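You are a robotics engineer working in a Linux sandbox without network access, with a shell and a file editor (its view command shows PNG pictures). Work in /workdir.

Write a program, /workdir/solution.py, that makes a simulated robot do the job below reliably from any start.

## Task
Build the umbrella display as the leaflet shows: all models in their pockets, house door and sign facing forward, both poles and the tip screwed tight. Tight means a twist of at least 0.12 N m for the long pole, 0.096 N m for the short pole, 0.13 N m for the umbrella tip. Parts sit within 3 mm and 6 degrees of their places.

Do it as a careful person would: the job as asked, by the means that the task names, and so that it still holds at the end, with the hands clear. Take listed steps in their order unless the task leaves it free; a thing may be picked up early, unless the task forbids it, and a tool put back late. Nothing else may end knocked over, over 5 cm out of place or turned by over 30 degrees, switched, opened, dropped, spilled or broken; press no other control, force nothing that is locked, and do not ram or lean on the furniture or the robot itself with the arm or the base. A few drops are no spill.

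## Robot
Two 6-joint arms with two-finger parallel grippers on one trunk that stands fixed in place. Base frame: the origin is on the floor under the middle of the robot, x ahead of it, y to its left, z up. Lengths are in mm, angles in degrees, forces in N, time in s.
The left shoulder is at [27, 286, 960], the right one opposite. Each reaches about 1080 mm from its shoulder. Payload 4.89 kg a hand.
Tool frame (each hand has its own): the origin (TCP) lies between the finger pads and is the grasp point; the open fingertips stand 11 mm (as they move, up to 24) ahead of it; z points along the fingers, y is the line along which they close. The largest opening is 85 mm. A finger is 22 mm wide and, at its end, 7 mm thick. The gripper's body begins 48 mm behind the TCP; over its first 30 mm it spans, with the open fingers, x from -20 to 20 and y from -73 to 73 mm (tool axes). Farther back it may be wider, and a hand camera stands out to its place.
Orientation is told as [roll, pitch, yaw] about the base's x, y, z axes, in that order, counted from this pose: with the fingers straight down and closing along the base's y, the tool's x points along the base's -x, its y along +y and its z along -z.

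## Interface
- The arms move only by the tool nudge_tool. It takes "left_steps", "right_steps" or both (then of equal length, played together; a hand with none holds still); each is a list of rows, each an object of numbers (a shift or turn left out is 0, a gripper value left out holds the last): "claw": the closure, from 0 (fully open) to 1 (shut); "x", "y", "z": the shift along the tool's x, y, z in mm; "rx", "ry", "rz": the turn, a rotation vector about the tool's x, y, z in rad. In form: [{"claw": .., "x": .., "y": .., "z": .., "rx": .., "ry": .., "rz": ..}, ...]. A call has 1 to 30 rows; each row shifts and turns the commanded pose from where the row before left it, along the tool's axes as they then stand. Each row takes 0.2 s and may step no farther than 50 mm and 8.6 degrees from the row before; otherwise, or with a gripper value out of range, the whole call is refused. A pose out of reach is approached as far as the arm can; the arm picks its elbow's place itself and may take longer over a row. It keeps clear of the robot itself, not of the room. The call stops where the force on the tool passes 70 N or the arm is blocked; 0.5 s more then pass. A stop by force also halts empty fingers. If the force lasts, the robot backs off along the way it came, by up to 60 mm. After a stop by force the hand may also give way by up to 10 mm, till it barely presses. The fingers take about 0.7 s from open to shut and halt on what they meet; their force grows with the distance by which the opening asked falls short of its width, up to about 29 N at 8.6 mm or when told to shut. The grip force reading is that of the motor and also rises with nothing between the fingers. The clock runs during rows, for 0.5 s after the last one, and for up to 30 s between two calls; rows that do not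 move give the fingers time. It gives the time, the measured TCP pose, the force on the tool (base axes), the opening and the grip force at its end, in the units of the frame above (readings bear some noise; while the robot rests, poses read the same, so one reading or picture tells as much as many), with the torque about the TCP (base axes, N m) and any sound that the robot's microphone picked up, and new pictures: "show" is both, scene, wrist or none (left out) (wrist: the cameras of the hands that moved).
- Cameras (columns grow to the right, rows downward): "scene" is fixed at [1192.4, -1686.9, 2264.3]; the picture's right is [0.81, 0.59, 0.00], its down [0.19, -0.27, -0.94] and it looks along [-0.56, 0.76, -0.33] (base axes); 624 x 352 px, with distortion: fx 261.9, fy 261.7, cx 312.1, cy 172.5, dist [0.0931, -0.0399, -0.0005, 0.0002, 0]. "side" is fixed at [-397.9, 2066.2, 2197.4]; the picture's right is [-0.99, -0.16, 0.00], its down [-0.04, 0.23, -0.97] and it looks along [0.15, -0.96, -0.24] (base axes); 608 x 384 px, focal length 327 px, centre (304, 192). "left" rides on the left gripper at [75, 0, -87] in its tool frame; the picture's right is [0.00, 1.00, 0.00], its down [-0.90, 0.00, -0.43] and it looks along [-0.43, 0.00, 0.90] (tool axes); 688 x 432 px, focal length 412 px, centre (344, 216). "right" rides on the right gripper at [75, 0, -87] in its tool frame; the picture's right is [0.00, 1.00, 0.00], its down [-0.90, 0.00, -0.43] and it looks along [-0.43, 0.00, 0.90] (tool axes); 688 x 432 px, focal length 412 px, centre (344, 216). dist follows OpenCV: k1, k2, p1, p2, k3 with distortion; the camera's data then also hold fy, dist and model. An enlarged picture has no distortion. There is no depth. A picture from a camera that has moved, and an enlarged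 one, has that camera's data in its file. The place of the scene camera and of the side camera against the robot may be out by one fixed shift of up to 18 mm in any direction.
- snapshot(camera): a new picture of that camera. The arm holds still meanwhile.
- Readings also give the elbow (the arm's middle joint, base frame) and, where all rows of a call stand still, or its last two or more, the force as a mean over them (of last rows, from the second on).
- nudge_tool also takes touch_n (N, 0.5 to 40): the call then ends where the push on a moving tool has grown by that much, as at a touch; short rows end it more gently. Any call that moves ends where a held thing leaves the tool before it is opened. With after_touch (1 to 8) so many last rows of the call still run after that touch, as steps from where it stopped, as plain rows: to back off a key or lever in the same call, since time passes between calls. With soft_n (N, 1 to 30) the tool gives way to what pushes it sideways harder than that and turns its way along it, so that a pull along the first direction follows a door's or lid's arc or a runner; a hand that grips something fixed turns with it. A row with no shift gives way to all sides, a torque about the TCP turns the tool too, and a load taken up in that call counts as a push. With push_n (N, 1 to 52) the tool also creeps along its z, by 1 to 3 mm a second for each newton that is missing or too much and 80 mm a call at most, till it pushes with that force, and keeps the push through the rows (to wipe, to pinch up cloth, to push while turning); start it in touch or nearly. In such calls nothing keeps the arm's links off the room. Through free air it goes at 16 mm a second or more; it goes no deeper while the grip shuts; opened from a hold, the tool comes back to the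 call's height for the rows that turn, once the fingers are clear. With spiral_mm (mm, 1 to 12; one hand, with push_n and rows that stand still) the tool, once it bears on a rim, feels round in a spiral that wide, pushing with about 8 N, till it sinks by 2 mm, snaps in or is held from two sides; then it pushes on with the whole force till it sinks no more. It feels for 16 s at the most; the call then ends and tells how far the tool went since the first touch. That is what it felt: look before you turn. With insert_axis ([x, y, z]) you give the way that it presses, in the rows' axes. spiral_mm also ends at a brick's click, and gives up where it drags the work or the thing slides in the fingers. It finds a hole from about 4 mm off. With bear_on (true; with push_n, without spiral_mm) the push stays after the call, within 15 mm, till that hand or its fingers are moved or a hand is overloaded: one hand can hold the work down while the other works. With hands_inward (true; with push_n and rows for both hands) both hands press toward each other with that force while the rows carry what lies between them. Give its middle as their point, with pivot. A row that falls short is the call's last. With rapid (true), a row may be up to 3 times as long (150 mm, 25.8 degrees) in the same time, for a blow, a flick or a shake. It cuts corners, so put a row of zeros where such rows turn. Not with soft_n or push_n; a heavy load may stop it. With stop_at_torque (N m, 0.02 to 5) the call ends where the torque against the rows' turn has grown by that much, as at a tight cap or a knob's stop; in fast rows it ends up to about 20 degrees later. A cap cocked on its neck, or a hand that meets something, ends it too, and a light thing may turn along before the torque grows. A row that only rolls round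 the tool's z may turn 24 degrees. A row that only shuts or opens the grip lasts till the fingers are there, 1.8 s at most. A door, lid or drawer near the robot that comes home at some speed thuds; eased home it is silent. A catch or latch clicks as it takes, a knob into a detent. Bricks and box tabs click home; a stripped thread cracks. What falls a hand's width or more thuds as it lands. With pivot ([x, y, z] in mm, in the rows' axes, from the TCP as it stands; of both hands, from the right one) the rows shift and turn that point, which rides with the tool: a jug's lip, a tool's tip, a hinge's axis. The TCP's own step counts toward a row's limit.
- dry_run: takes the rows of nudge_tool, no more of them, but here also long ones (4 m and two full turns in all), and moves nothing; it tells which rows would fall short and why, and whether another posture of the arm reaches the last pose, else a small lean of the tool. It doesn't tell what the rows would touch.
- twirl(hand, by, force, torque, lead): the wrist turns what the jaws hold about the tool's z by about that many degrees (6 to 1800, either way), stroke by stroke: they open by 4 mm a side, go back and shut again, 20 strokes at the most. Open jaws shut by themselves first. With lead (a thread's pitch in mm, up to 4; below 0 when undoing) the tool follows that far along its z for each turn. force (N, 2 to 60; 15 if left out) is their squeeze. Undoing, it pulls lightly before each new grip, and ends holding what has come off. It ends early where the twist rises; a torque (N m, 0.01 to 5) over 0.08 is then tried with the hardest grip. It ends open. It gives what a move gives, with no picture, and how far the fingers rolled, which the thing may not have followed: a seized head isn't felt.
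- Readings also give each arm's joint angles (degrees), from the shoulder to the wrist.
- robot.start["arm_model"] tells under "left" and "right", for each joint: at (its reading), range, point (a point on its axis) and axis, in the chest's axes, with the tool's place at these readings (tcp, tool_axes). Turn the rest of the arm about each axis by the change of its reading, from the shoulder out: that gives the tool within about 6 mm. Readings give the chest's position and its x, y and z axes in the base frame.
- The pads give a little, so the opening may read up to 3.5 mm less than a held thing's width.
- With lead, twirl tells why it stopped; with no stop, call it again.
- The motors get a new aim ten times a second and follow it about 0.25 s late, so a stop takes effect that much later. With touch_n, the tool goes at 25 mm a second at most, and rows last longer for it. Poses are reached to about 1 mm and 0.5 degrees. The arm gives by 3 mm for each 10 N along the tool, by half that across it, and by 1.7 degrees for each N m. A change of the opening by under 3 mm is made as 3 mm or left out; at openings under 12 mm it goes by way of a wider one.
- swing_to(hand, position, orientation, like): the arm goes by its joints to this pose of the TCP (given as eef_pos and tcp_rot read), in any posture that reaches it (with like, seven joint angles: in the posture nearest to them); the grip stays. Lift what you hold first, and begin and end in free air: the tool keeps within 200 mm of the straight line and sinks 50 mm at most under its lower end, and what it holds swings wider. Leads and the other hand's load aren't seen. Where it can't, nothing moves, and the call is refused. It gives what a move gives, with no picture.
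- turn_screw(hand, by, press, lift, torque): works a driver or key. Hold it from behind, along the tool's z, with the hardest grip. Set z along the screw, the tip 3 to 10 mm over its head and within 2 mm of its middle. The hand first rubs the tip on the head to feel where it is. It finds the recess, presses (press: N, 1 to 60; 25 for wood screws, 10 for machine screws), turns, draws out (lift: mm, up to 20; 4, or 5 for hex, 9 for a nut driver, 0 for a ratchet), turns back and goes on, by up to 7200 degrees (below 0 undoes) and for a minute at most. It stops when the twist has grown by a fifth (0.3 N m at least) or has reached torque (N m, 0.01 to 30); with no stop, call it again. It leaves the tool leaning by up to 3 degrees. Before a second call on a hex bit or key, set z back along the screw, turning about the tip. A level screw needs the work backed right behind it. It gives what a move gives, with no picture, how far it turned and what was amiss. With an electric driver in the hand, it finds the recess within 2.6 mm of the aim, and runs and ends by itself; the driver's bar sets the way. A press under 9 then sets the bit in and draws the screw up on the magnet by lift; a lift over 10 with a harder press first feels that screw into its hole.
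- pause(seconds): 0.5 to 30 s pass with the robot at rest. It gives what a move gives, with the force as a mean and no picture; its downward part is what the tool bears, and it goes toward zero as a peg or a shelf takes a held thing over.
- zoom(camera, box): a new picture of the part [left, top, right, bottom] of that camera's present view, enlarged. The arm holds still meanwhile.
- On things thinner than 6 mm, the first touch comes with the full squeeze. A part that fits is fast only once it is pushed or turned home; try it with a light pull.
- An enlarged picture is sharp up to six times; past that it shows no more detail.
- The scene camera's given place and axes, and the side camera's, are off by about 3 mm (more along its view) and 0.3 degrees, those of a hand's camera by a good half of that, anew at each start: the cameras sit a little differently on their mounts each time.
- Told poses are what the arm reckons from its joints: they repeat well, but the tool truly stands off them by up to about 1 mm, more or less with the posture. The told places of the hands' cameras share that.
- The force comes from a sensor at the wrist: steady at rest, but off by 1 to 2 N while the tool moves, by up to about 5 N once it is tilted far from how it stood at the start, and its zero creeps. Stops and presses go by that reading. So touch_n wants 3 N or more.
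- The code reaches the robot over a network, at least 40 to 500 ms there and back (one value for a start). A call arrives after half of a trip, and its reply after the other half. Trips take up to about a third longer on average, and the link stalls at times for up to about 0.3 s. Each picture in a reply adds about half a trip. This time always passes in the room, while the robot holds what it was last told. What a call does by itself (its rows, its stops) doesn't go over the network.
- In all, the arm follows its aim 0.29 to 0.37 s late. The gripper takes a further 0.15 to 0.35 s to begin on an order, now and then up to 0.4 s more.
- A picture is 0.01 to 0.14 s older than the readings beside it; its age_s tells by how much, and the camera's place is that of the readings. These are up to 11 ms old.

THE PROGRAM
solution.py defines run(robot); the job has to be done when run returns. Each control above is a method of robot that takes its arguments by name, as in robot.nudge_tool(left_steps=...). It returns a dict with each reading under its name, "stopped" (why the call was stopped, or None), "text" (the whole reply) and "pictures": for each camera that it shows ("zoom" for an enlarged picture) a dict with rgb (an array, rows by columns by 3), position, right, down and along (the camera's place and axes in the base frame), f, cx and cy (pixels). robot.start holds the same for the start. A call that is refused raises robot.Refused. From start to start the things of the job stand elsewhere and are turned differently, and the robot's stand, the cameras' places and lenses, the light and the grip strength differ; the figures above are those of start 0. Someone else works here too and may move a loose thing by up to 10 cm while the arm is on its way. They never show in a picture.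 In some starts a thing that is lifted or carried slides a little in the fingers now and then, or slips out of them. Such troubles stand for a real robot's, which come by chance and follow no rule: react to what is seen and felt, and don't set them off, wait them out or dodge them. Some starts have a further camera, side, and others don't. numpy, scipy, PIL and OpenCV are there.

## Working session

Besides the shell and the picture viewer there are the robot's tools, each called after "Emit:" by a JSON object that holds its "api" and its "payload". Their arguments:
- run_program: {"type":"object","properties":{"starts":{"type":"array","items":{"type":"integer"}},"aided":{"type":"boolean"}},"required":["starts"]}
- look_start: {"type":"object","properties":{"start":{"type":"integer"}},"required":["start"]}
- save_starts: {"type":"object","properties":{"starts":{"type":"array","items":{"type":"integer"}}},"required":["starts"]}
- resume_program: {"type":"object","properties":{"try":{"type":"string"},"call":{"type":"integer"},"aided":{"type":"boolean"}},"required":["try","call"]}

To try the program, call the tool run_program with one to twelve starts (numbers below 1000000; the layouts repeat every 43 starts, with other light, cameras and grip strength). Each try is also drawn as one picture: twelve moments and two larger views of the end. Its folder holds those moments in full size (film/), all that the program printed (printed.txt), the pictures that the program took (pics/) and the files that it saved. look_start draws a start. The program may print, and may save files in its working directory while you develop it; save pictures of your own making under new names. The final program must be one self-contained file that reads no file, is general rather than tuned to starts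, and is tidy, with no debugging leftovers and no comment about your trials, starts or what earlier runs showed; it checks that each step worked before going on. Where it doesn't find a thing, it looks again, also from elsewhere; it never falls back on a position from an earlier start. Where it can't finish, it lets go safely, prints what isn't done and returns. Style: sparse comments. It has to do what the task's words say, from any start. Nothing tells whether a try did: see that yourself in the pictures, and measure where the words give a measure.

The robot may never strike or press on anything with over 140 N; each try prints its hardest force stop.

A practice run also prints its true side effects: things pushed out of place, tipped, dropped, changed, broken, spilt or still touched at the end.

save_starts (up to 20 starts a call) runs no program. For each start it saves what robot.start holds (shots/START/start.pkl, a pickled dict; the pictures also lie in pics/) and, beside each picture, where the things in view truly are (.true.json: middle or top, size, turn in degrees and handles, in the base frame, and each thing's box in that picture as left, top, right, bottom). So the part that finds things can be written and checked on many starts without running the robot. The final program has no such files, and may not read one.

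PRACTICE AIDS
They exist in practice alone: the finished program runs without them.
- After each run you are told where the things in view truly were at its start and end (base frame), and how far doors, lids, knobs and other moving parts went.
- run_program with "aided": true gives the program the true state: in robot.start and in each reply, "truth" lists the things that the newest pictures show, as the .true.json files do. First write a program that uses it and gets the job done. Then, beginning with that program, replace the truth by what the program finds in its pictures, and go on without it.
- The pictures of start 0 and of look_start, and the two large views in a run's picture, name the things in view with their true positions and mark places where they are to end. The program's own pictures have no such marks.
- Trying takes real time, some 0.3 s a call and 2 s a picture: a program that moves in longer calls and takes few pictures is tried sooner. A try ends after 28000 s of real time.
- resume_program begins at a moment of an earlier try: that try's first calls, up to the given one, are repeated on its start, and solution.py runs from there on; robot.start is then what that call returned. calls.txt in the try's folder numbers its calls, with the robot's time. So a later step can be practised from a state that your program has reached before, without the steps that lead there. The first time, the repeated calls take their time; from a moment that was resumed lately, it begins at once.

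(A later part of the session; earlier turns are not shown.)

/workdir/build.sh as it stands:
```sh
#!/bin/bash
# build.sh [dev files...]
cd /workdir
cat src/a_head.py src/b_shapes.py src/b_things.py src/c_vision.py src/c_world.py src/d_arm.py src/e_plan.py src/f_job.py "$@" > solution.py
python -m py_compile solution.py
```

Emit:
{"api": "run_program", "payload": {"starts": [319,4,9,14,20,23,27,31,35,38,40,42], "aided": true}}

```text
start 319: the program ran to its end; ended at 620 s after 302 calls; force stops 0; side effects: none; picture: runs/062_start319/film.png
truly, at the start (base frame, mm): display house middle [584.0, -248.0, 763.0], turned 171.0 degrees; display boat middle [623.0, -97.0, 755.0], turned 156.0 degrees; display car middle [709.0, -193.0, 755.0], turned 94.0 degrees; display sign middle [600.0, 130.0, 760.0], turned 123.0 degrees; foot ring middle [602.0, 295.0, 745.0], turned 53.0 degrees; umbrella canopy middle [781.0, 272.0, 768.0], turned -82.0 degrees; long pole middle [819.0, -261.0, 789.0], turned -92.0 degrees; short pole middle [821.0, -209.0, 788.0], turned -92.0 degrees; umbrella tip middle [715.0, -318.0, 755.0], turned -170.0 degrees; display base middle [770.0, 5.0, 759.0], turned -90.0 degrees; pole board middle [821.0, -209.0, 753.0], turned -92.0 degrees; leaflet middle [1018.0, -86.0, 873.0], turned -88.0 degrees; driving monitor middle [695.0, 480.0, 768.0], turned -90.0 degrees; plug-in holder middle [760.0, 458.0, 750.0], turned -90.0 degrees; driving monitor middle [760.0, 480.0, 768.0], turned -90.0 degrees
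truly, at the end (base frame, mm): display house middle [802.0, 59.0, 777.0], turned -90.0 degrees; display boat middle [804.0, -47.0, 769.0], turned -90.0 degrees; display car middle [744.0, 5.0, 769.0], turned -90.0 degrees; display sign middle [701.0, 5.0, 774.0], turned -90.0 degrees; foot ring middle [602.0, 295.0, 745.0], turned 53.0 degrees; umbrella canopy middle [781.0, 272.0, 768.0], turned -82.0 degrees; short pole middle [821.0, -209.0, 788.0], turned -92.0 degrees; umbrella tip middle [715.0, -318.0, 755.0], turned -170.0 degrees
Not done: foot ring, long pole, short pole, canopy, tip

start 4: the program ran to its end; ended at 568 s after 273 calls; force stops 0; side effects: none; picture: runs/062_start4/film.png
truly, at the start (base frame, mm): display house middle [853.0, -20.0, 763.0], turned -100.0 degrees; display boat middle [662.0, -37.0, 755.0], turned -19.0 degrees; display car middle [577.0, -69.0, 755.0], turned 93.0 degrees; display sign middle [563.0, 248.0, 760.0], turned -118.0 degrees; foot ring middle [669.0, 424.0, 745.0], turned 114.0 degrees; umbrella canopy middle [794.0, 372.0, 768.0], turned 95.0 degrees; long pole middle [790.0, -112.0, 789.0], turned -90.0 degrees; short pole middle [790.0, -60.0, 788.0], turned -90.0 degrees; umbrella tip middle [889.0, -73.0, 755.0], turned 17.0 degrees; memory stick middle [675.0, 575.0, 773.0], turned -90.0 degrees; antenna middle [745.0, 575.0, 778.0], turned -90.0 degrees; plug-in holder middle [710.0, 608.0, 750.0], turned -90.0 degrees; driving monitor middle [645.0, 630.0, 768.0], turned -90.0 degrees; driving monitor middle [710.0, 630.0, 768.0], turned -90.0 degrees; driving monitor middle [775.0, 630.0, 768.0], turned -90.0 degrees; display base middle [720.0, 155.0, 759.0],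 turned -90.0 degrees
truly, at the end (base frame, mm): display house middle [752.0, 209.0, 777.0], turned -90.0 degrees; display boat middle [754.0, 103.0, 769.0], turned -90.0 degrees; display car middle [694.0, 155.0, 769.0], turned -90.0 degrees; display sign middle [651.0, 155.0, 774.0], turned -90.0 degrees; foot ring middle [669.0, 424.0, 745.0], turned 114.0 degrees; umbrella canopy middle [794.0, 372.0, 768.0], turned 95.0 degrees; long pole middle [790.0, -112.0, 789.0], turned -90.0 degrees; short pole middle [790.0, -60.0, 788.0], turned -90.0 degrees; driving monitor middle [645.0, 630.0, 768.0], turned -90.0 degrees; memory stick middle [675.0, 575.0, 773.0], turned -90.0 degrees
Not done: foot ring, long pole, short pole, canopy, tip

start 9: the program ran to its end; ended at 401 s after 205 calls; force stops 0; side effects: none; picture: runs/062_start9/film.png
truly, at the start (base frame, mm): display house middle [479.0, 57.0, 763.0], turned 97.0 degrees; display boat middle [499.0, -72.0, 755.0], turned -124.0 degrees; display car middle [605.0, -8.0, 755.0], turned 9.0 degrees; display sign middle [460.0, 257.0, 760.0], turned 70.0 degrees; umbrella canopy middle [597.0, 386.0, 768.0], turned -1.0 degrees; long pole middle [773.0, -109.0, 789.0], turned -87.0 degrees; short pole middle [771.0, -57.0, 788.0], turned -87.0 degrees; umbrella tip middle [823.0, 53.0, 749.0], turned 178.0 degrees; display base middle [670.0, 155.0, 759.0], turned -90.0 degrees; pole board middle [771.0, -57.0, 753.0], turned -87.0 degrees; memory stick middle [625.0, 575.0, 773.0], turned -90.0 degrees; antenna middle [695.0, 575.0, 778.0], turned -90.0 degrees; plug-in holder middle [660.0, 608.0, 750.0], turned -90.0 degrees; driving monitor middle [595.0,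 630.0, 768.0], turned -90.0 degrees; driving monitor middle [660.0, 630.0, 768.0], turned -90.0 degrees
truly, at the end (base frame, mm): display house middle [702.0, 209.0, 777.0], turned -90.0 degrees; display boat middle [704.0, 103.0, 769.0], turned -90.0 degrees; display car middle [644.0, 155.0, 769.0], turned -90.0 degrees; display sign middle [601.0, 155.0, 774.0], turned -90.0 degrees; umbrella canopy middle [597.0, 386.0, 768.0], turned -1.0 degrees; long pole middle [773.0, -109.0, 789.0], turned -87.0 degrees; short pole middle [771.0, -57.0, 788.0], turned -87.0 degrees; umbrella tip middle [823.0, 53.0, 749.0], turned 178.0 degrees; driving monitor middle [595.0, 630.0, 768.0], turned -90.0 degrees; driving monitor middle [660.0, 630.0, 768.0], turned -90.0 degrees; plug-in holder middle [660.0, 608.0, 750.0], turned -90.0 degrees
Not done: foot ring, long pole, short pole, canopy, tip

start 14: the program ran to its end; ended at 500 s after 203 calls; force stops 0; side effects: none; picture: runs/062_start14/film.png
truly, at the start (base frame, mm): display house middle [570.0, -181.0, 763.0], turned 100.0 degrees; display boat middle [800.0, -111.0, 755.0], turned 3.0 degrees; display car middle [482.0, 39.0, 755.0], turned -69.0 degrees; display sign middle [509.0, 204.0, 760.0], turned 9.0 degrees; foot ring middle [661.0, -114.0, 745.0], turned -78.0 degrees; umbrella canopy middle [735.0, 286.0, 768.0], turned -11.0 degrees; long pole middle [738.0, -208.0, 789.0], turned -92.0 degrees; short pole middle [740.0, -156.0, 788.0], turned -92.0 degrees; umbrella tip middle [655.0, -207.0, 755.0], turned -43.0 degrees; pole board middle [740.0, -156.0, 753.0], turned -92.0 degrees; display base middle [670.0, 55.0, 759.0], turned -90.0 degrees
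truly, at the end (base frame, mm): display house middle [702.0, 109.0, 777.0], turned -90.0 degrees; display boat middle [704.0, 3.0, 769.0], turned -90.0 degrees; display car middle [644.0, 55.0, 769.0], turned -90.0 degrees; display sign middle [601.0, 55.0, 774.0], turned -90.0 degrees; foot ring middle [661.0, -114.0, 745.0], turned -78.0 degrees; umbrella canopy middle [735.0, 286.0, 768.0], turned -11.0 degrees; long pole middle [738.0, -208.0, 789.0], turned -92.0 degrees; short pole middle [740.0, -156.0, 788.0], turned -92.0 degrees; umbrella tip middle [655.0, -207.0, 755.0], turned -43.0 degrees; driving monitor middle [595.0, 530.0, 768.0], turned -90.0 degrees; driving monitor middle [660.0, 530.0, 768.0], turned -90.0 degrees; plug-in holder middle [660.0, 508.0, 750.0], turned -90.0 degrees
Not done: foot ring, long pole, short pole, canopy, tip

start 20: the program ran to its end; ended at 596 s after 250 calls; force stops 0; side effects: none; picture: runs/062_start20/film.png
truly, at the start (base frame, mm): display house middle [657.0, -13.0, 763.0], turned 109.0 degrees; display boat middle [733.0, -12.0, 755.0], turned -123.0 degrees; display car middle [619.0, 198.0, 755.0], turned -143.0 degrees; display sign middle [609.0, 366.0, 760.0], turned -158.0 degrees; foot ring middle [591.0, -66.0, 745.0], turned -155.0 degrees; umbrella canopy middle [827.0, 389.0, 768.0], turned -90.0 degrees; long pole middle [834.0, -89.0, 789.0], turned -115.0 degrees; short pole middle [856.0, -42.0, 788.0], turned -115.0 degrees; umbrella tip middle [806.0, -51.0, 749.0], turned -15.0 degrees; display base middle [770.0, 155.0, 759.0], turned -90.0 degrees; pole board middle [856.0, -42.0, 753.0], turned -115.0 degrees
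truly, at the end (base frame, mm): display house middle [802.0, 209.0, 777.0], turned -90.0 degrees; display boat middle [804.0, 103.0, 769.0], turned -90.0 degrees; display car middle [744.0, 155.0, 769.0], turned -90.0 degrees; display sign middle [701.0, 155.0, 774.0], turned -90.0 degrees; foot ring middle [591.0, -66.0, 745.0], turned -155.0 degrees; umbrella canopy middle [827.0, 389.0, 768.0], turned -90.0 degrees; short pole middle [856.0, -42.0, 788.0], turned -115.0 degrees; driving monitor middle [695.0, 630.0, 768.0], turned -90.0 degrees
Not done: foot ring, long pole, short pole, canopy, tip

start 23: the program ran to its end; ended at 528 s after 247 calls; force stops 0; side effects: none; picture: runs/062_start23/film.png
truly, at the start (base frame, mm): display house middle [985.0, -103.0, 763.0], turned -140.0 degrees; display boat middle [693.0, -104.0, 755.0], turned -82.0 degrees; display car middle [557.0, -11.0, 755.0], turned 178.0 degrees; display sign middle [507.0, 123.0, 760.0], turned -108.0 degrees; foot ring middle [837.0, 183.0, 745.0], turned -11.0 degrees; umbrella canopy middle [697.0, 356.0, 768.0], turned -145.0 degrees; long pole middle [790.0, -162.0, 789.0], turned -90.0 degrees; short pole middle [790.0, -110.0, 788.0], turned -90.0 degrees; umbrella tip middle [585.0, 117.0, 749.0], turned -180.0 degrees; pole board middle [790.0, -110.0, 753.0], turned -90.0 degrees; memory stick middle [675.0, 525.0, 773.0], turned -90.0 degrees; antenna middle [745.0, 525.0, 778.0], turned -90.0 degrees; driving monitor middle [645.0, 580.0, 768.0], turned -90.0 degrees; driving monitor middle [710.0, 580.0, 768.0], turned -90.0 degrees; plug-in holder middle [710.0, 558.0, 750.0], turned -90.0 degrees; display base middle [720.0,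 105.0, 759.0], turned -90.0 degrees
truly, at the end (base frame, mm): display house middle [752.0, 159.0, 777.0], turned -90.0 degrees; display boat middle [754.0, 53.0, 769.0], turned -90.0 degrees; display car middle [694.0, 105.0, 769.0], turned -90.0 degrees; display sign middle [651.0, 105.0, 774.0], turned -90.0 degrees; umbrella canopy middle [697.0, 356.0, 768.0], turned -145.0 degrees; short pole middle [790.0, -110.0, 788.0], turned -90.0 degrees; umbrella tip middle [585.0, 117.0, 749.0], turned -180.0 degrees; driving monitor middle [645.0, 580.0, 768.0], turned -90.0 degrees
Not done: foot ring, long pole, short pole, canopy, tip

start 27: the program ran to its end; ended at 633 s after 263 calls; force stops 0; side effects: none; picture: runs/062_start27/film.png
truly, at the start (base frame, mm): display house middle [680.0, -148.0, 763.0], turned 93.0 degrees; display boat middle [570.0, -128.0, 755.0], turned -62.0 degrees; display car middle [522.0, 28.0, 755.0], turned -40.0 degrees; display sign middle [568.0, 369.0, 760.0], turned 141.0 degrees; foot ring middle [572.0, 256.0, 745.0], turned 47.0 degrees; umbrella canopy middle [796.0, 309.0, 768.0], turned -75.0 degrees; long pole middle [764.0, -223.0, 789.0], turned -90.0 degrees; short pole middle [764.0, -171.0, 788.0], turned -90.0 degrees; umbrella tip middle [799.0, -133.0, 751.0], turned 33.0 degrees; display base middle [720.0, 55.0, 759.0], turned -90.0 degrees; pole board middle [764.0, -171.0, 753.0], turned -90.0 degrees; memory stick middle [675.0, 475.0, 773.0], turned -90.0 degrees; antenna middle [745.0, 475.0, 778.0], turned -90.0 degrees; driving monitor middle [645.0, 530.0, 768.0], turned -90.0 degrees; plug-in holder middle [710.0, 508.0, 750.0], turned -90.0 degrees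; driving monitor middle [710.0, 530.0, 768.0], turned -90.0 degrees
truly, at the end (base frame, mm): display house middle [752.0, 109.0, 777.0], turned -91.0 degrees; display boat middle [754.0, 3.0, 769.0], turned -90.0 degrees; display car middle [694.0, 55.0, 769.0], turned -90.0 degrees; display sign middle [651.0, 55.0, 774.0], turned -90.0 degrees; foot ring middle [572.0, 256.0, 745.0], turned 47.0 degrees; umbrella canopy middle [796.0, 309.0, 768.0], turned -75.0 degrees; long pole middle [764.0, -223.0, 789.0], turned -90.0 degrees; short pole middle [764.0, -171.0, 788.0], turned -90.0 degrees; umbrella tip middle [799.0, -133.0, 751.0], turned 33.0 degrees; driving monitor middle [645.0, 530.0, 768.0], turned -90.0 degrees
Not done: foot ring, long pole, short pole, canopy, tip

start 31: the program ran to its end; ended at 494 s after 227 calls; force stops 0; side effects: none; picture: runs/062_start31/film.png
truly, at the start (base frame, mm): display house middle [562.0, 152.0, 763.0], turned 28.0 degrees; display boat middle [631.0, -62.0, 755.0], turned 60.0 degrees; display car middle [545.0, -132.0, 755.0], turned 55.0 degrees; display sign middle [578.0, 376.0, 760.0], turned 107.0 degrees; foot ring middle [588.0, 239.0, 745.0], turned -100.0 degrees; umbrella canopy middle [774.0, 402.0, 768.0], turned -143.0 degrees; long pole middle [776.0, -124.0, 789.0], turned -115.0 degrees; short pole middle [798.0, -77.0, 788.0], turned -115.0 degrees; display base middle [720.0, 155.0, 759.0], turned -90.0 degrees; pole board middle [798.0, -77.0, 753.0], turned -115.0 degrees; memory stick middle [675.0, 575.0, 773.0], turned -90.0 degrees; antenna middle [745.0, 575.0, 778.0], turned -90.0 degrees; plug-in holder middle [710.0, 608.0, 750.0],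 turned -90.0 degrees; leaflet middle [1036.0, 221.0, 873.0], turned -96.0 degrees; driving monitor middle [710.0, 630.0, 768.0], turned -90.0 degrees; driving monitor middle [645.0, 630.0, 768.0], turned -90.0 degrees
truly, at the end (base frame, mm): display house middle [752.0, 209.0, 777.0], turned -90.0 degrees; display boat middle [754.0, 103.0, 769.0], turned -90.0 degrees; display car middle [694.0, 155.0, 769.0], turned -90.0 degrees; display sign middle [651.0, 155.0, 774.0], turned -90.0 degrees; foot ring middle [588.0, 239.0, 745.0], turned -100.0 degrees; umbrella canopy middle [774.0, 402.0, 768.0], turned -143.0 degrees; long pole middle [776.0, -124.0, 789.0], turned -115.0 degrees; short pole middle [798.0, -77.0, 788.0], turned -115.0 degrees; umbrella tip middle [531.0, -58.0, 749.0], turned -163.0 degrees; driving monitor middle [645.0, 630.0, 768.0], turned -90.0 degrees
Not done: foot ring, long pole, short pole, canopy, tip

start 35: the program ran to its end; ended at 439 s after 190 calls; force stops 0; side effects: none; picture: runs/062_start35/film.png
truly, at the start (base frame, mm): display house middle [588.0, -76.0, 763.0], turned -170.0 degrees; display boat middle [658.0, -163.0, 755.0], turned 26.0 degrees; display car middle [593.0, -257.0, 755.0], turned 9.0 degrees; display sign middle [563.0, 293.0, 760.0], turned -171.0 degrees; foot ring middle [861.0, 3.0, 745.0], turned 176.0 degrees; umbrella canopy middle [741.0, 249.0, 768.0], turned -113.0 degrees; long pole middle [759.0, -255.0, 789.0], turned -102.0 degrees; short pole middle [769.0, -204.0, 788.0], turned -102.0 degrees; umbrella tip middle [597.0, -145.0, 749.0], turned -115.0 degrees; display base middle [720.0, 5.0, 759.0], turned -90.0 degrees; memory stick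 middle [675.0, 425.0, 773.0], turned -90.0 degrees; pole board middle [769.0, -204.0, 753.0], turned -102.0 degrees
truly, at the end (base frame, mm): display house middle [752.0, 59.0, 777.0], turned -90.0 degrees; display boat middle [754.0, -47.0, 769.0], turned -90.0 degrees; display car middle [694.0, 5.0, 769.0], turned -90.0 degrees; display sign middle [651.0, 5.0, 774.0], turned -90.0 degrees; umbrella canopy middle [741.0, 249.0, 768.0], turned -113.0 degrees; long pole middle [759.0, -255.0, 789.0], turned -102.0 degrees; short pole middle [769.0, -204.0, 788.0], turned -102.0 degrees; umbrella tip middle [597.0, -145.0, 749.0], turned -115.0 degrees
Not done: foot ring, long pole, short pole, canopy, tip

start 38: the program ran to its end; ended at 596 s after 266 calls; force stops 0; side effects: none; picture: runs/062_start38/film.png
truly, at the start (base frame, mm): display house middle [607.0, 191.0, 763.0], turned 75.0 degrees; display boat middle [619.0, 32.0, 755.0], turned 84.0 degrees; display car middle [593.0, 320.0, 755.0], turned -99.0 degrees; display sign middle [698.0, 423.0, 760.0], turned -122.0 degrees; foot ring middle [597.0, 426.0, 745.0], turned 174.0 degrees; umbrella canopy middle [836.0, 410.0, 768.0], turned -93.0 degrees; long pole middle [915.0, -52.0, 789.0], turned -72.0 degrees; short pole middle [900.0, -2.0, 788.0], turned -72.0 degrees; umbrella tip middle [585.0, 120.0, 749.0], turned 14.0 degrees; memory stick middle [725.0, 625.0, 773.0], turned -90.0 degrees; driving monitor middle [695.0, 680.0, 768.0], turned -90.0 degrees; antenna middle [795.0, 625.0, 778.0], turned -90.0 degrees; driving monitor middle [760.0, 680.0, 768.0], turned -90.0 degrees; plug-in holder middle [760.0, 658.0, 750.0], turned -90.0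 degrees; driving monitor middle [825.0, 680.0, 768.0], turned -90.0 degrees; pole board middle [900.0, -2.0, 753.0], turned -72.0 degrees
truly, at the end (base frame, mm): display house middle [802.0, 258.0, 777.0], turned -90.0 degrees; display boat middle [804.0, 153.0, 769.0], turned -90.0 degrees; display car middle [744.0, 205.0, 769.0], turned -90.0 degrees; display sign middle [701.0, 205.0, 774.0], turned -90.0 degrees; foot ring middle [597.0, 426.0, 745.0], turned 174.0 degrees; umbrella canopy middle [836.0, 410.0, 768.0], turned -93.0 degrees; long pole middle [915.0, -52.0, 789.0], turned -72.0 degrees; short pole middle [900.0, -2.0, 788.0], turned -72.0 degrees; umbrella tip middle [585.0, 120.0, 749.0], turned 14.0 degrees
Not done: foot ring, long pole, short pole, canopy, tip

start 40: the program ran to its end; ended at 650 s after 278 calls; force stops 0; side effects: none; picture: runs/062_start40/film.png
truly, at the start (base frame, mm): display house middle [721.0, -142.0, 763.0], turned -145.0 degrees; display boat middle [632.0, -71.0, 755.0], turned 2.0 degrees; display car middle [594.0, -171.0, 755.0], turned -110.0 degrees; display sign middle [909.0, 148.0, 760.0], turned 99.0 degrees; foot ring middle [596.0, 1.0, 745.0], turned -113.0 degrees; umbrella canopy middle [799.0, 318.0, 768.0], turned -170.0 degrees; long pole middle [826.0, -212.0, 789.0], turned -75.0 degrees; short pole middle [813.0, -161.0, 788.0], turned -75.0 degrees; umbrella tip middle [596.0, 9.0, 759.0], turned 6.0 degrees; memory stick middle [725.0, 475.0, 773.0], turned -90.0 degrees; display base middle [770.0, 55.0, 759.0], turned -90.0 degrees; pole board middle [813.0, -161.0, 753.0], turned -75.0 degrees; driving monitor middle [695.0, 530.0, 768.0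], turned -90.0 degrees; antenna middle [795.0, 475.0, 778.0], turned -90.0 degrees; plug-in holder middle [760.0, 508.0, 750.0], turned -90.0 degrees; driving monitor middle [760.0, 530.0, 768.0], turned -90.0 degrees
truly, at the end (base frame, mm): display house middle [802.0, 109.0, 777.0], turned -90.0 degrees; display boat middle [804.0, 3.0, 769.0], turned -90.0 degrees; display car middle [744.0, 55.0, 769.0], turned -90.0 degrees; display sign middle [701.0, 55.0, 774.0], turned -90.0 degrees; foot ring middle [596.0, 1.0, 745.0], turned -113.0 degrees; umbrella canopy middle [799.0, 318.0, 768.0], turned -170.0 degrees; long pole middle [826.0, -212.0, 789.0], turned -75.0 degrees; short pole middle [813.0, -161.0, 788.0], turned -75.0 degrees; umbrella tip middle [626.0, 66.0, 749.0], turned -123.0 degrees
Not done: foot ring, long pole, short pole, canopy, tip

start 42: the program ran to its end; ended at 569 s after 233 calls; force stops 0; side effects: none; picture: runs/062_start42/film.png
truly, at the start (base frame, mm): display house middle [632.0, 43.0, 763.0], turned -106.0 degrees; display boat middle [679.0, -247.0, 755.0], turned 116.0 degrees; display car middle [672.0, -163.0, 755.0], turned 58.0 degrees; display sign middle [588.0, 203.0, 760.0], turned -74.0 degrees; foot ring middle [633.0, -32.0, 745.0], turned -116.0 degrees; umbrella canopy middle [776.0, 274.0, 768.0], turned -6.0 degrees; long pole middle [833.0, -205.0, 789.0], turned -102.0 degrees; short pole middle [844.0, -154.0, 788.0], turned -102.0 degrees; display base middle [770.0, 55.0, 759.0], turned -90.0 degrees; memory stick middle [725.0, 475.0, 773.0], turned -90.0 degrees; pole board middle [844.0, -154.0, 753.0], turned -102.0 degrees; driving monitor middle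 [695.0, 530.0, 768.0], turned -90.0 degrees
truly, at the end (base frame, mm): display house middle [802.0, 108.0, 777.0], turned -90.0 degrees; display boat middle [804.0, 3.0, 769.0], turned -90.0 degrees; display car middle [744.0, 55.0, 769.0], turned -90.0 degrees; display sign middle [701.0, 55.0, 774.0], turned -90.0 degrees; foot ring middle [633.0, -32.0, 745.0], turned -116.0 degrees; umbrella canopy middle [776.0, 274.0, 768.0], turned -6.0 degrees; long pole middle [833.0, -205.0, 789.0], turned -102.0 degrees; short pole middle [844.0, -154.0, 788.0], turned -102.0 degrees
Not done: foot ring, long pole, short pole, canopy, tip
```

```bash
cd /workdir && ./build.sh && for d in runs/062_*; do echo "## $d"; grep -E "FIRST|HOME|DRAG|^(house|boat|sign|car):|END" $d/log.txt | grep -v FIRST | cut -c1-130; done
```

```text
## runs/062_start14
HOME house True [ 0.4 -1.3  0.6  0. ] lift -1.0 free -1.0 true z 777.0 tilt 0
HOME boat True [ 0.7 -0.8  0.   0. ] lift -0.8 free -0.8 true z 769.0 tilt 0
HOME sign True [ 0.7 -0.3  0.2  0. ] lift -0.1 free -0.1 true z 774.0 tilt 0
HOME car False [ 6.2  2.7  4.5 -0.2] lift 5.8 free 5.6 true z 773.0 tilt 5
HOME car True [ 0.3 -0.3  0.1 -0.1] lift -0.3 free -0.2 true z 769.0 tilt 0
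END [('house', True, 777.0, 0), ('boat', True, 769.0, 0), ('sign', True, 774.0, 0), ('car', True, 769.0, 0)]
## runs/062_start20
HOME house False [6.3 2.7 9.4 0.3] lift 6.3 free 6.3 true z 781.0 tilt 9
HOME house True [ 0.2 -0.9  0.7  0.4] lift -0.5 free -0.5 true z 777.0 tilt 0
HOME boat False [ 6.   2.2  4.8 -1.1] lift 5.1 free 5.1 true z 773.0 tilt 6
HOME boat True [ 0.4 -0.2  0.1  0.1] lift -0.2 free 0.1 true z 769.0 tilt 0
HOME sign True [ 0.3 -0.7  0.5  0. ] lift -0.5 free -0.5 true z 774.0 tilt 0
HOME car False [ 4.   3.1  4.9 -0.3] lift 6.3 free 6.3 true z 773.0 tilt 5
HOME car True [ 0.2 -0.3  0.2 -0.2] lift -0.2 free 0.8 true z 769.0 tilt 0
END [('house', True, 777.0, 0), ('boat', True, 769.0, 0), ('sign', True, 774.0, 0), ('car', True, 769.0, 0)]
## runs/062_start23
HOME house False [ 7.4  2.9 10.  -0.1] lift 6.7 free 6.7 true z 781.0 tilt 9
HOME house True [0.7 0.3 0.1 0.2] lift 0.4 free -0.5 true z 777.0 tilt 0
HOME boat True [ 0.8 -0.4  1.1  0.4] lift 0.3 free 0.3 true z 769.0 tilt 0
HOME sign False [ 5.   2.3  3.2 -0.2] lift 5.5 free 5.5 true z 777.0 tilt 3
HOME sign True [ 0.4 -0.7  0.1  0.1] lift -0.7 free -0.7 true z 774.0 tilt 0
HOME car True [ 0.7 -0.5  0.9  0. ] lift -0.1 free 0.2 true z 769.0 tilt 0
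END [('house', True, 777.0, 0), ('boat', True, 769.0, 0), ('sign', True, 774.0, 0), ('car', True, 769.0, 0)]
## runs/062_start27
HOME house False [ 6.3  2.3 10.  -0.2] lift 6.1 free 6.1 true z 780.0 tilt 9
HOME house True [ 0.1 -1.2  0.5 -0.2] lift -1.0 free -1.0 true z 777.0 tilt 0
HOME boat False [6.5 2.8 5.9 0.5] lift 6.3 free 6.3 true z 773.0 tilt 6
HOME boat True [ 0.7  0.3  0.6 -0. ] lift 0.7 free 0.7 true z 769.0 tilt 0
HOME sign True [ 0.3 -0.6  0.1  0.2] lift -0.5 free -0.6 true z 774.0 tilt 0
HOME car False [ 4.7  2.6  3.9 -0.3] lift 5.2 free 5.9 true z 773.0 tilt 5
HOME car True [ 0.3 -0.7  0.7 -0.2] lift -0.2 free -0.2 true z 769.0 tilt 0
END [('house', True, 777.0, 0), ('boat', True, 769.0, 0), ('sign', True, 774.0, 0), ('car', True, 769.0, 0)]
## runs/062_start31
HOME house True [ 0.6 -1.1  0.2 -0. ] lift -1.0 free -1.0 true z 777.0 tilt 0
HOME boat False [ 6.7  2.9  5.9 -0.1] lift 6.3 free 6.3 true z 773.0 tilt 6
HOME boat True [ 0.4 -0.8  0.4  0. ] lift -0.5 free -0.5 true z 769.0 tilt 0
HOME sign False [3.9 2.7 3.3 0.1] lift 5.9 free 5.9 true z 777.0 tilt 3
HOME sign True [ 0.3 -0.8  0.1 -0. ] lift -0.7 free -0.7 true z 774.0 tilt 0
HOME car True [ 0.3 -0.8  0.6  0.3] lift -0.4 free -0.4 true z 769.0 tilt 0
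END [('house', True, 777.0, 0), ('boat', True, 769.0, 0), ('sign', True, 774.0, 0), ('car', True, 769.0, 0)]
## runs/062_start319
HOME house False [ 5.7  2.9  9.3 -0.1] lift 6.5 free 6.5 true z 780.0 tilt 9
HOME house True [ 0.1 -0.9  0.5 -0.5] lift -0.7 free -0.7 true z 777.0 tilt 0
HOME boat False [ 6.2  2.8  5.7 -0.2] lift 6.1 free 6.1 true z 773.0 tilt 6
HOME boat True [0.1 0.5 0.1 0.1] lift 0.5 free -0.5 true z 769.0 tilt 0
HOME sign False [4.8 2.3 2.6 0.2] lift 4.9 free 5.7 true z 777.0 tilt 3
HOME sign True [ 0.6 -0.5  0.3  0.3] lift -0.5 free -0.5 true z 774.0 tilt 0
HOME car False [4.9 2.9 5.1 0.1] lift 6.4 free 5.7 true z 773.0 tilt 5
HOME car True [ 0.7 -0.2  1.   0.1] lift 0.2 free 0.2 true z 769.0 tilt 0
END [('house', True, 777.0, 0), ('boat', True, 769.0, 0), ('sign', True, 774.0, 0), ('car', True, 769.0, 0)]
## runs/062_start35
HOME house True [ 0.4 -1.   0.1 -0.1] lift -1.0 free -0.8 true z 777.0 tilt 0
HOME boat True [ 0.4 -0.5  0.1 -0.2] lift -0.5 free -1.0 true z 769.0 tilt 0
HOME sign True [ 0.8 -1.3  0.5 -0. ] lift -1.2 free -1.2 true z 774.0 tilt 0
HOME car False [ 5.   2.2  4.8 -0.7] lift 5.3 free 5.7 true z 773.0 tilt 5
HOME car True [ 0.3 -0.9  0.1  0.3] lift -0.9 free -0.9 true z 769.0 tilt 0
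END [('house', True, 777.0, 0), ('boat', True, 769.0, 0), ('sign', True, 774.0, 0), ('car', True, 769.0, 0)]
## runs/062_start38
HOME house False [7.3 2.8 9.3 0. ] lift 6.3 free 6.3 true z 781.0 tilt 9
HOME house True [ 0.6 -0.8  0.5  0.1] lift -0.6 free -0.6 true z 777.0 tilt 0
HOME boat False [ 6.1  3.1  5.9 -0.5] lift 6.5 free 6.5 true z 773.0 tilt 6
boat: stopped in row 5 (left hand): the held thing left the tool; the commanded pose is now the measured one
HOME boat False [8.9 2.9 6.1 0.1] lift 6.5 free 6.5 true z 773.0 tilt 6
HOME boat True [ 0.4 -0.   0.1 -0.1] lift 0.0 free -0.7 true z 769.0 tilt 0
HOME sign True [ 0.5 -0.9  0.4 -0.3] lift -0.9 free -0.9 true z 774.0 tilt 0
HOME car False [ 4.8  2.6  4.9 -0.8] lift 5.8 free 5.8 true z 773.0 tilt 5
HOME car True [ 0.5 -0.6  1.4  0.1] lift -0.1 free 0.0 true z 769.0 tilt 0
END [('house', True, 777.0, 0), ('boat', True, 769.0, 0), ('sign', True, 774.0, 0), ('car', True, 769.0, 0)]
## runs/062_start4
HOME house False [ 5.6  2.2  9.  -0.3] lift 5.7 free 5.7 true z 780.0 tilt 9
HOME house True [ 0.7 -0.8  0.1  0.2] lift -0.8 free -0.8 true z 777.0 tilt 0
HOME boat False [5.7 2.9 5.2 0.1] lift 6.0 free 5.7 true z 773.0 tilt 6
HOME boat True [ 0.5 -0.1  0.2  0.1] lift -0.0 free 0.1 true z 769.0 tilt 0
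HOME sign False [5.3 2.5 2.8 0.1] lift 5.3 free 5.9 true z 777.0 tilt 3
HOME sign True [ 0.4 -0.4  0.2 -0.1] lift -0.3 free -0.3 true z 774.0 tilt 0
HOME car False [5.  2.7 4.5 1. ] lift 5.6 free 4.8 true z 773.0 tilt 5
HOME car True [ 1.4 -0.4  1.  -0.4] lift 0.3 free 0.2 true z 769.0 tilt 0
END [('house', True, 777.0, 0), ('boat', True, 769.0, 0), ('sign', True, 774.0, 0), ('car', True, 769.0, 0)]
## runs/062_start40
HOME house True [ 0.5 -1.1  0.8 -0.2] lift -0.8 free -0.8 true z 777.0 tilt 0
boat: the boat has moved
HOME boat False [ 3.5  2.1  4.5 -0.9] lift 4.8 free 4.8 true z 773.0 tilt 6
HOME boat True [ 0.4 -0.4  0.2 -0.2] lift -0.3 free -0.1 true z 769.0 tilt 0
HOME sign True [ 0.4 -1.   0.1  0.3] lift -1.0 free -1.0 true z 774.0 tilt 0
HOME car False [ 4.7  2.6  5.4 -0.1] lift 6.0 free 6.1 true z 773.0 tilt 5
HOME car True [ 1.2 -0.5  2.4 -0.1] lift 0.2 free 0.2 true z 769.0 tilt 0
END [('house', True, 777.0, 0), ('boat', True, 769.0, 0), ('sign', True, 774.0, 0), ('car', np.True_, 769.0, 0)]
## runs/062_start42
HOME house True [ 0.4 -0.9  0.2 -0. ] lift -0.8 free -0.8 true z 777.0 tilt 0
HOME boat True [ 0.7 -0.3  0.6  0.2] lift -0.2 free -0.2 true z 769.0 tilt 0
HOME sign False [3.5 2.4 3.3 0. ] lift 5.6 free 5.6 true z 777.0 tilt 3
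HOME sign True [ 0.6 -0.2  0.4  0.2] lift -0.0 free -0.0 true z 774.0 tilt 0
HOME car False [ 5.9  3.1  4.6 -0.6] lift 6.2 free 6.2 true z 773.0 tilt 5
HOME car True [ 1.  -0.2  1.4  0.1] lift 0.4 free 0.4 true z 769.0 tilt 0
END [('house', True, 777.0, 0), ('boat', True, 769.0, 0), ('sign', True, 774.0, 0), ('car', True, 769.0, 0)]
## runs/062_start9
HOME house True [ 0.2 -0.8  0.4  0.2] lift -0.6 free -0.6 true z 777.0 tilt 0
HOME boat True [ 0.5  0.   0.2 -0.2] lift 0.1 free 0.2 true z 769.0 tilt 0
HOME sign False [4.8 2.6 2.6 0.7] lift 5.1 free 6.1 true z 777.0 tilt 3
HOME sign True [ 0.8 -0.6  0.1  0. ] lift -0.5 free -0.5 true z 774.0 tilt 0
HOME car True [ 0.6 -0.1  1.2  0.1] lift 0.3 free 0.3 true z 769.0 tilt 0
END [('house', True, 777.0, 0), ('boat', True, 769.0, 0), ('sign', True, 774.0, 0), ('car', True, 769.0, 0)]
```

```bash
cd /workdir && ./build.sh && awk 'length>120' solution.py | wc -l && grep -c "DEBUG" solution.py; cp solution.py final_candidate_5.py && rm -rf src_063 && cp -r src src_063 && diff final_candidate_4.py solution.py
```

```text
0
0
685c685
<     if up[2] < math.cos(math.radians(3)):
---
>     if up[2] < math.cos(math.radians(3 if thing.model.radius < 50 else 2)):
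1468c1468,1474
<         return beside < 2.3 and -3 < above < 2 and lean < 4 and abs(spin - part.lead) < 5.5
---
>         near = beside < 2.3 and -3 < above < 2 and lean < 4 and abs(spin - part.lead) < 5.5
>         return near and (part.stacked or not self.is_on_rim(part))
> 
>     def is_on_rim(self, part):
>         """Whether a corner of the model's foot has stayed up on the rim of its pocket."""
>         foot = part.model.solids[0].corners
>         return (apply(part.pose, foot) - apply(self.base.pose @ part.seat, foot))[:, 2].max() > 3
1555,1556c1561,1564
<         score, T = refine(part, part.pose, views, self.scene(part), (3, 3, 0.4, 0.5, 0.5, 4))
<         if score < 0.3 or gap(T, part.pose) > 6:
---
>         others = self.scene(part)
>         score, T = refine(part, part.pose, views, others, (3, 3, 0.4, 0.5, 0.5, 4))
>         outlined = agreement(views, part.model, T, others)[0] > 0.35  # all there is to see against its own paint
>         if not (score > 0.3 or outlined) or gap(T, part.pose) > 6:
```

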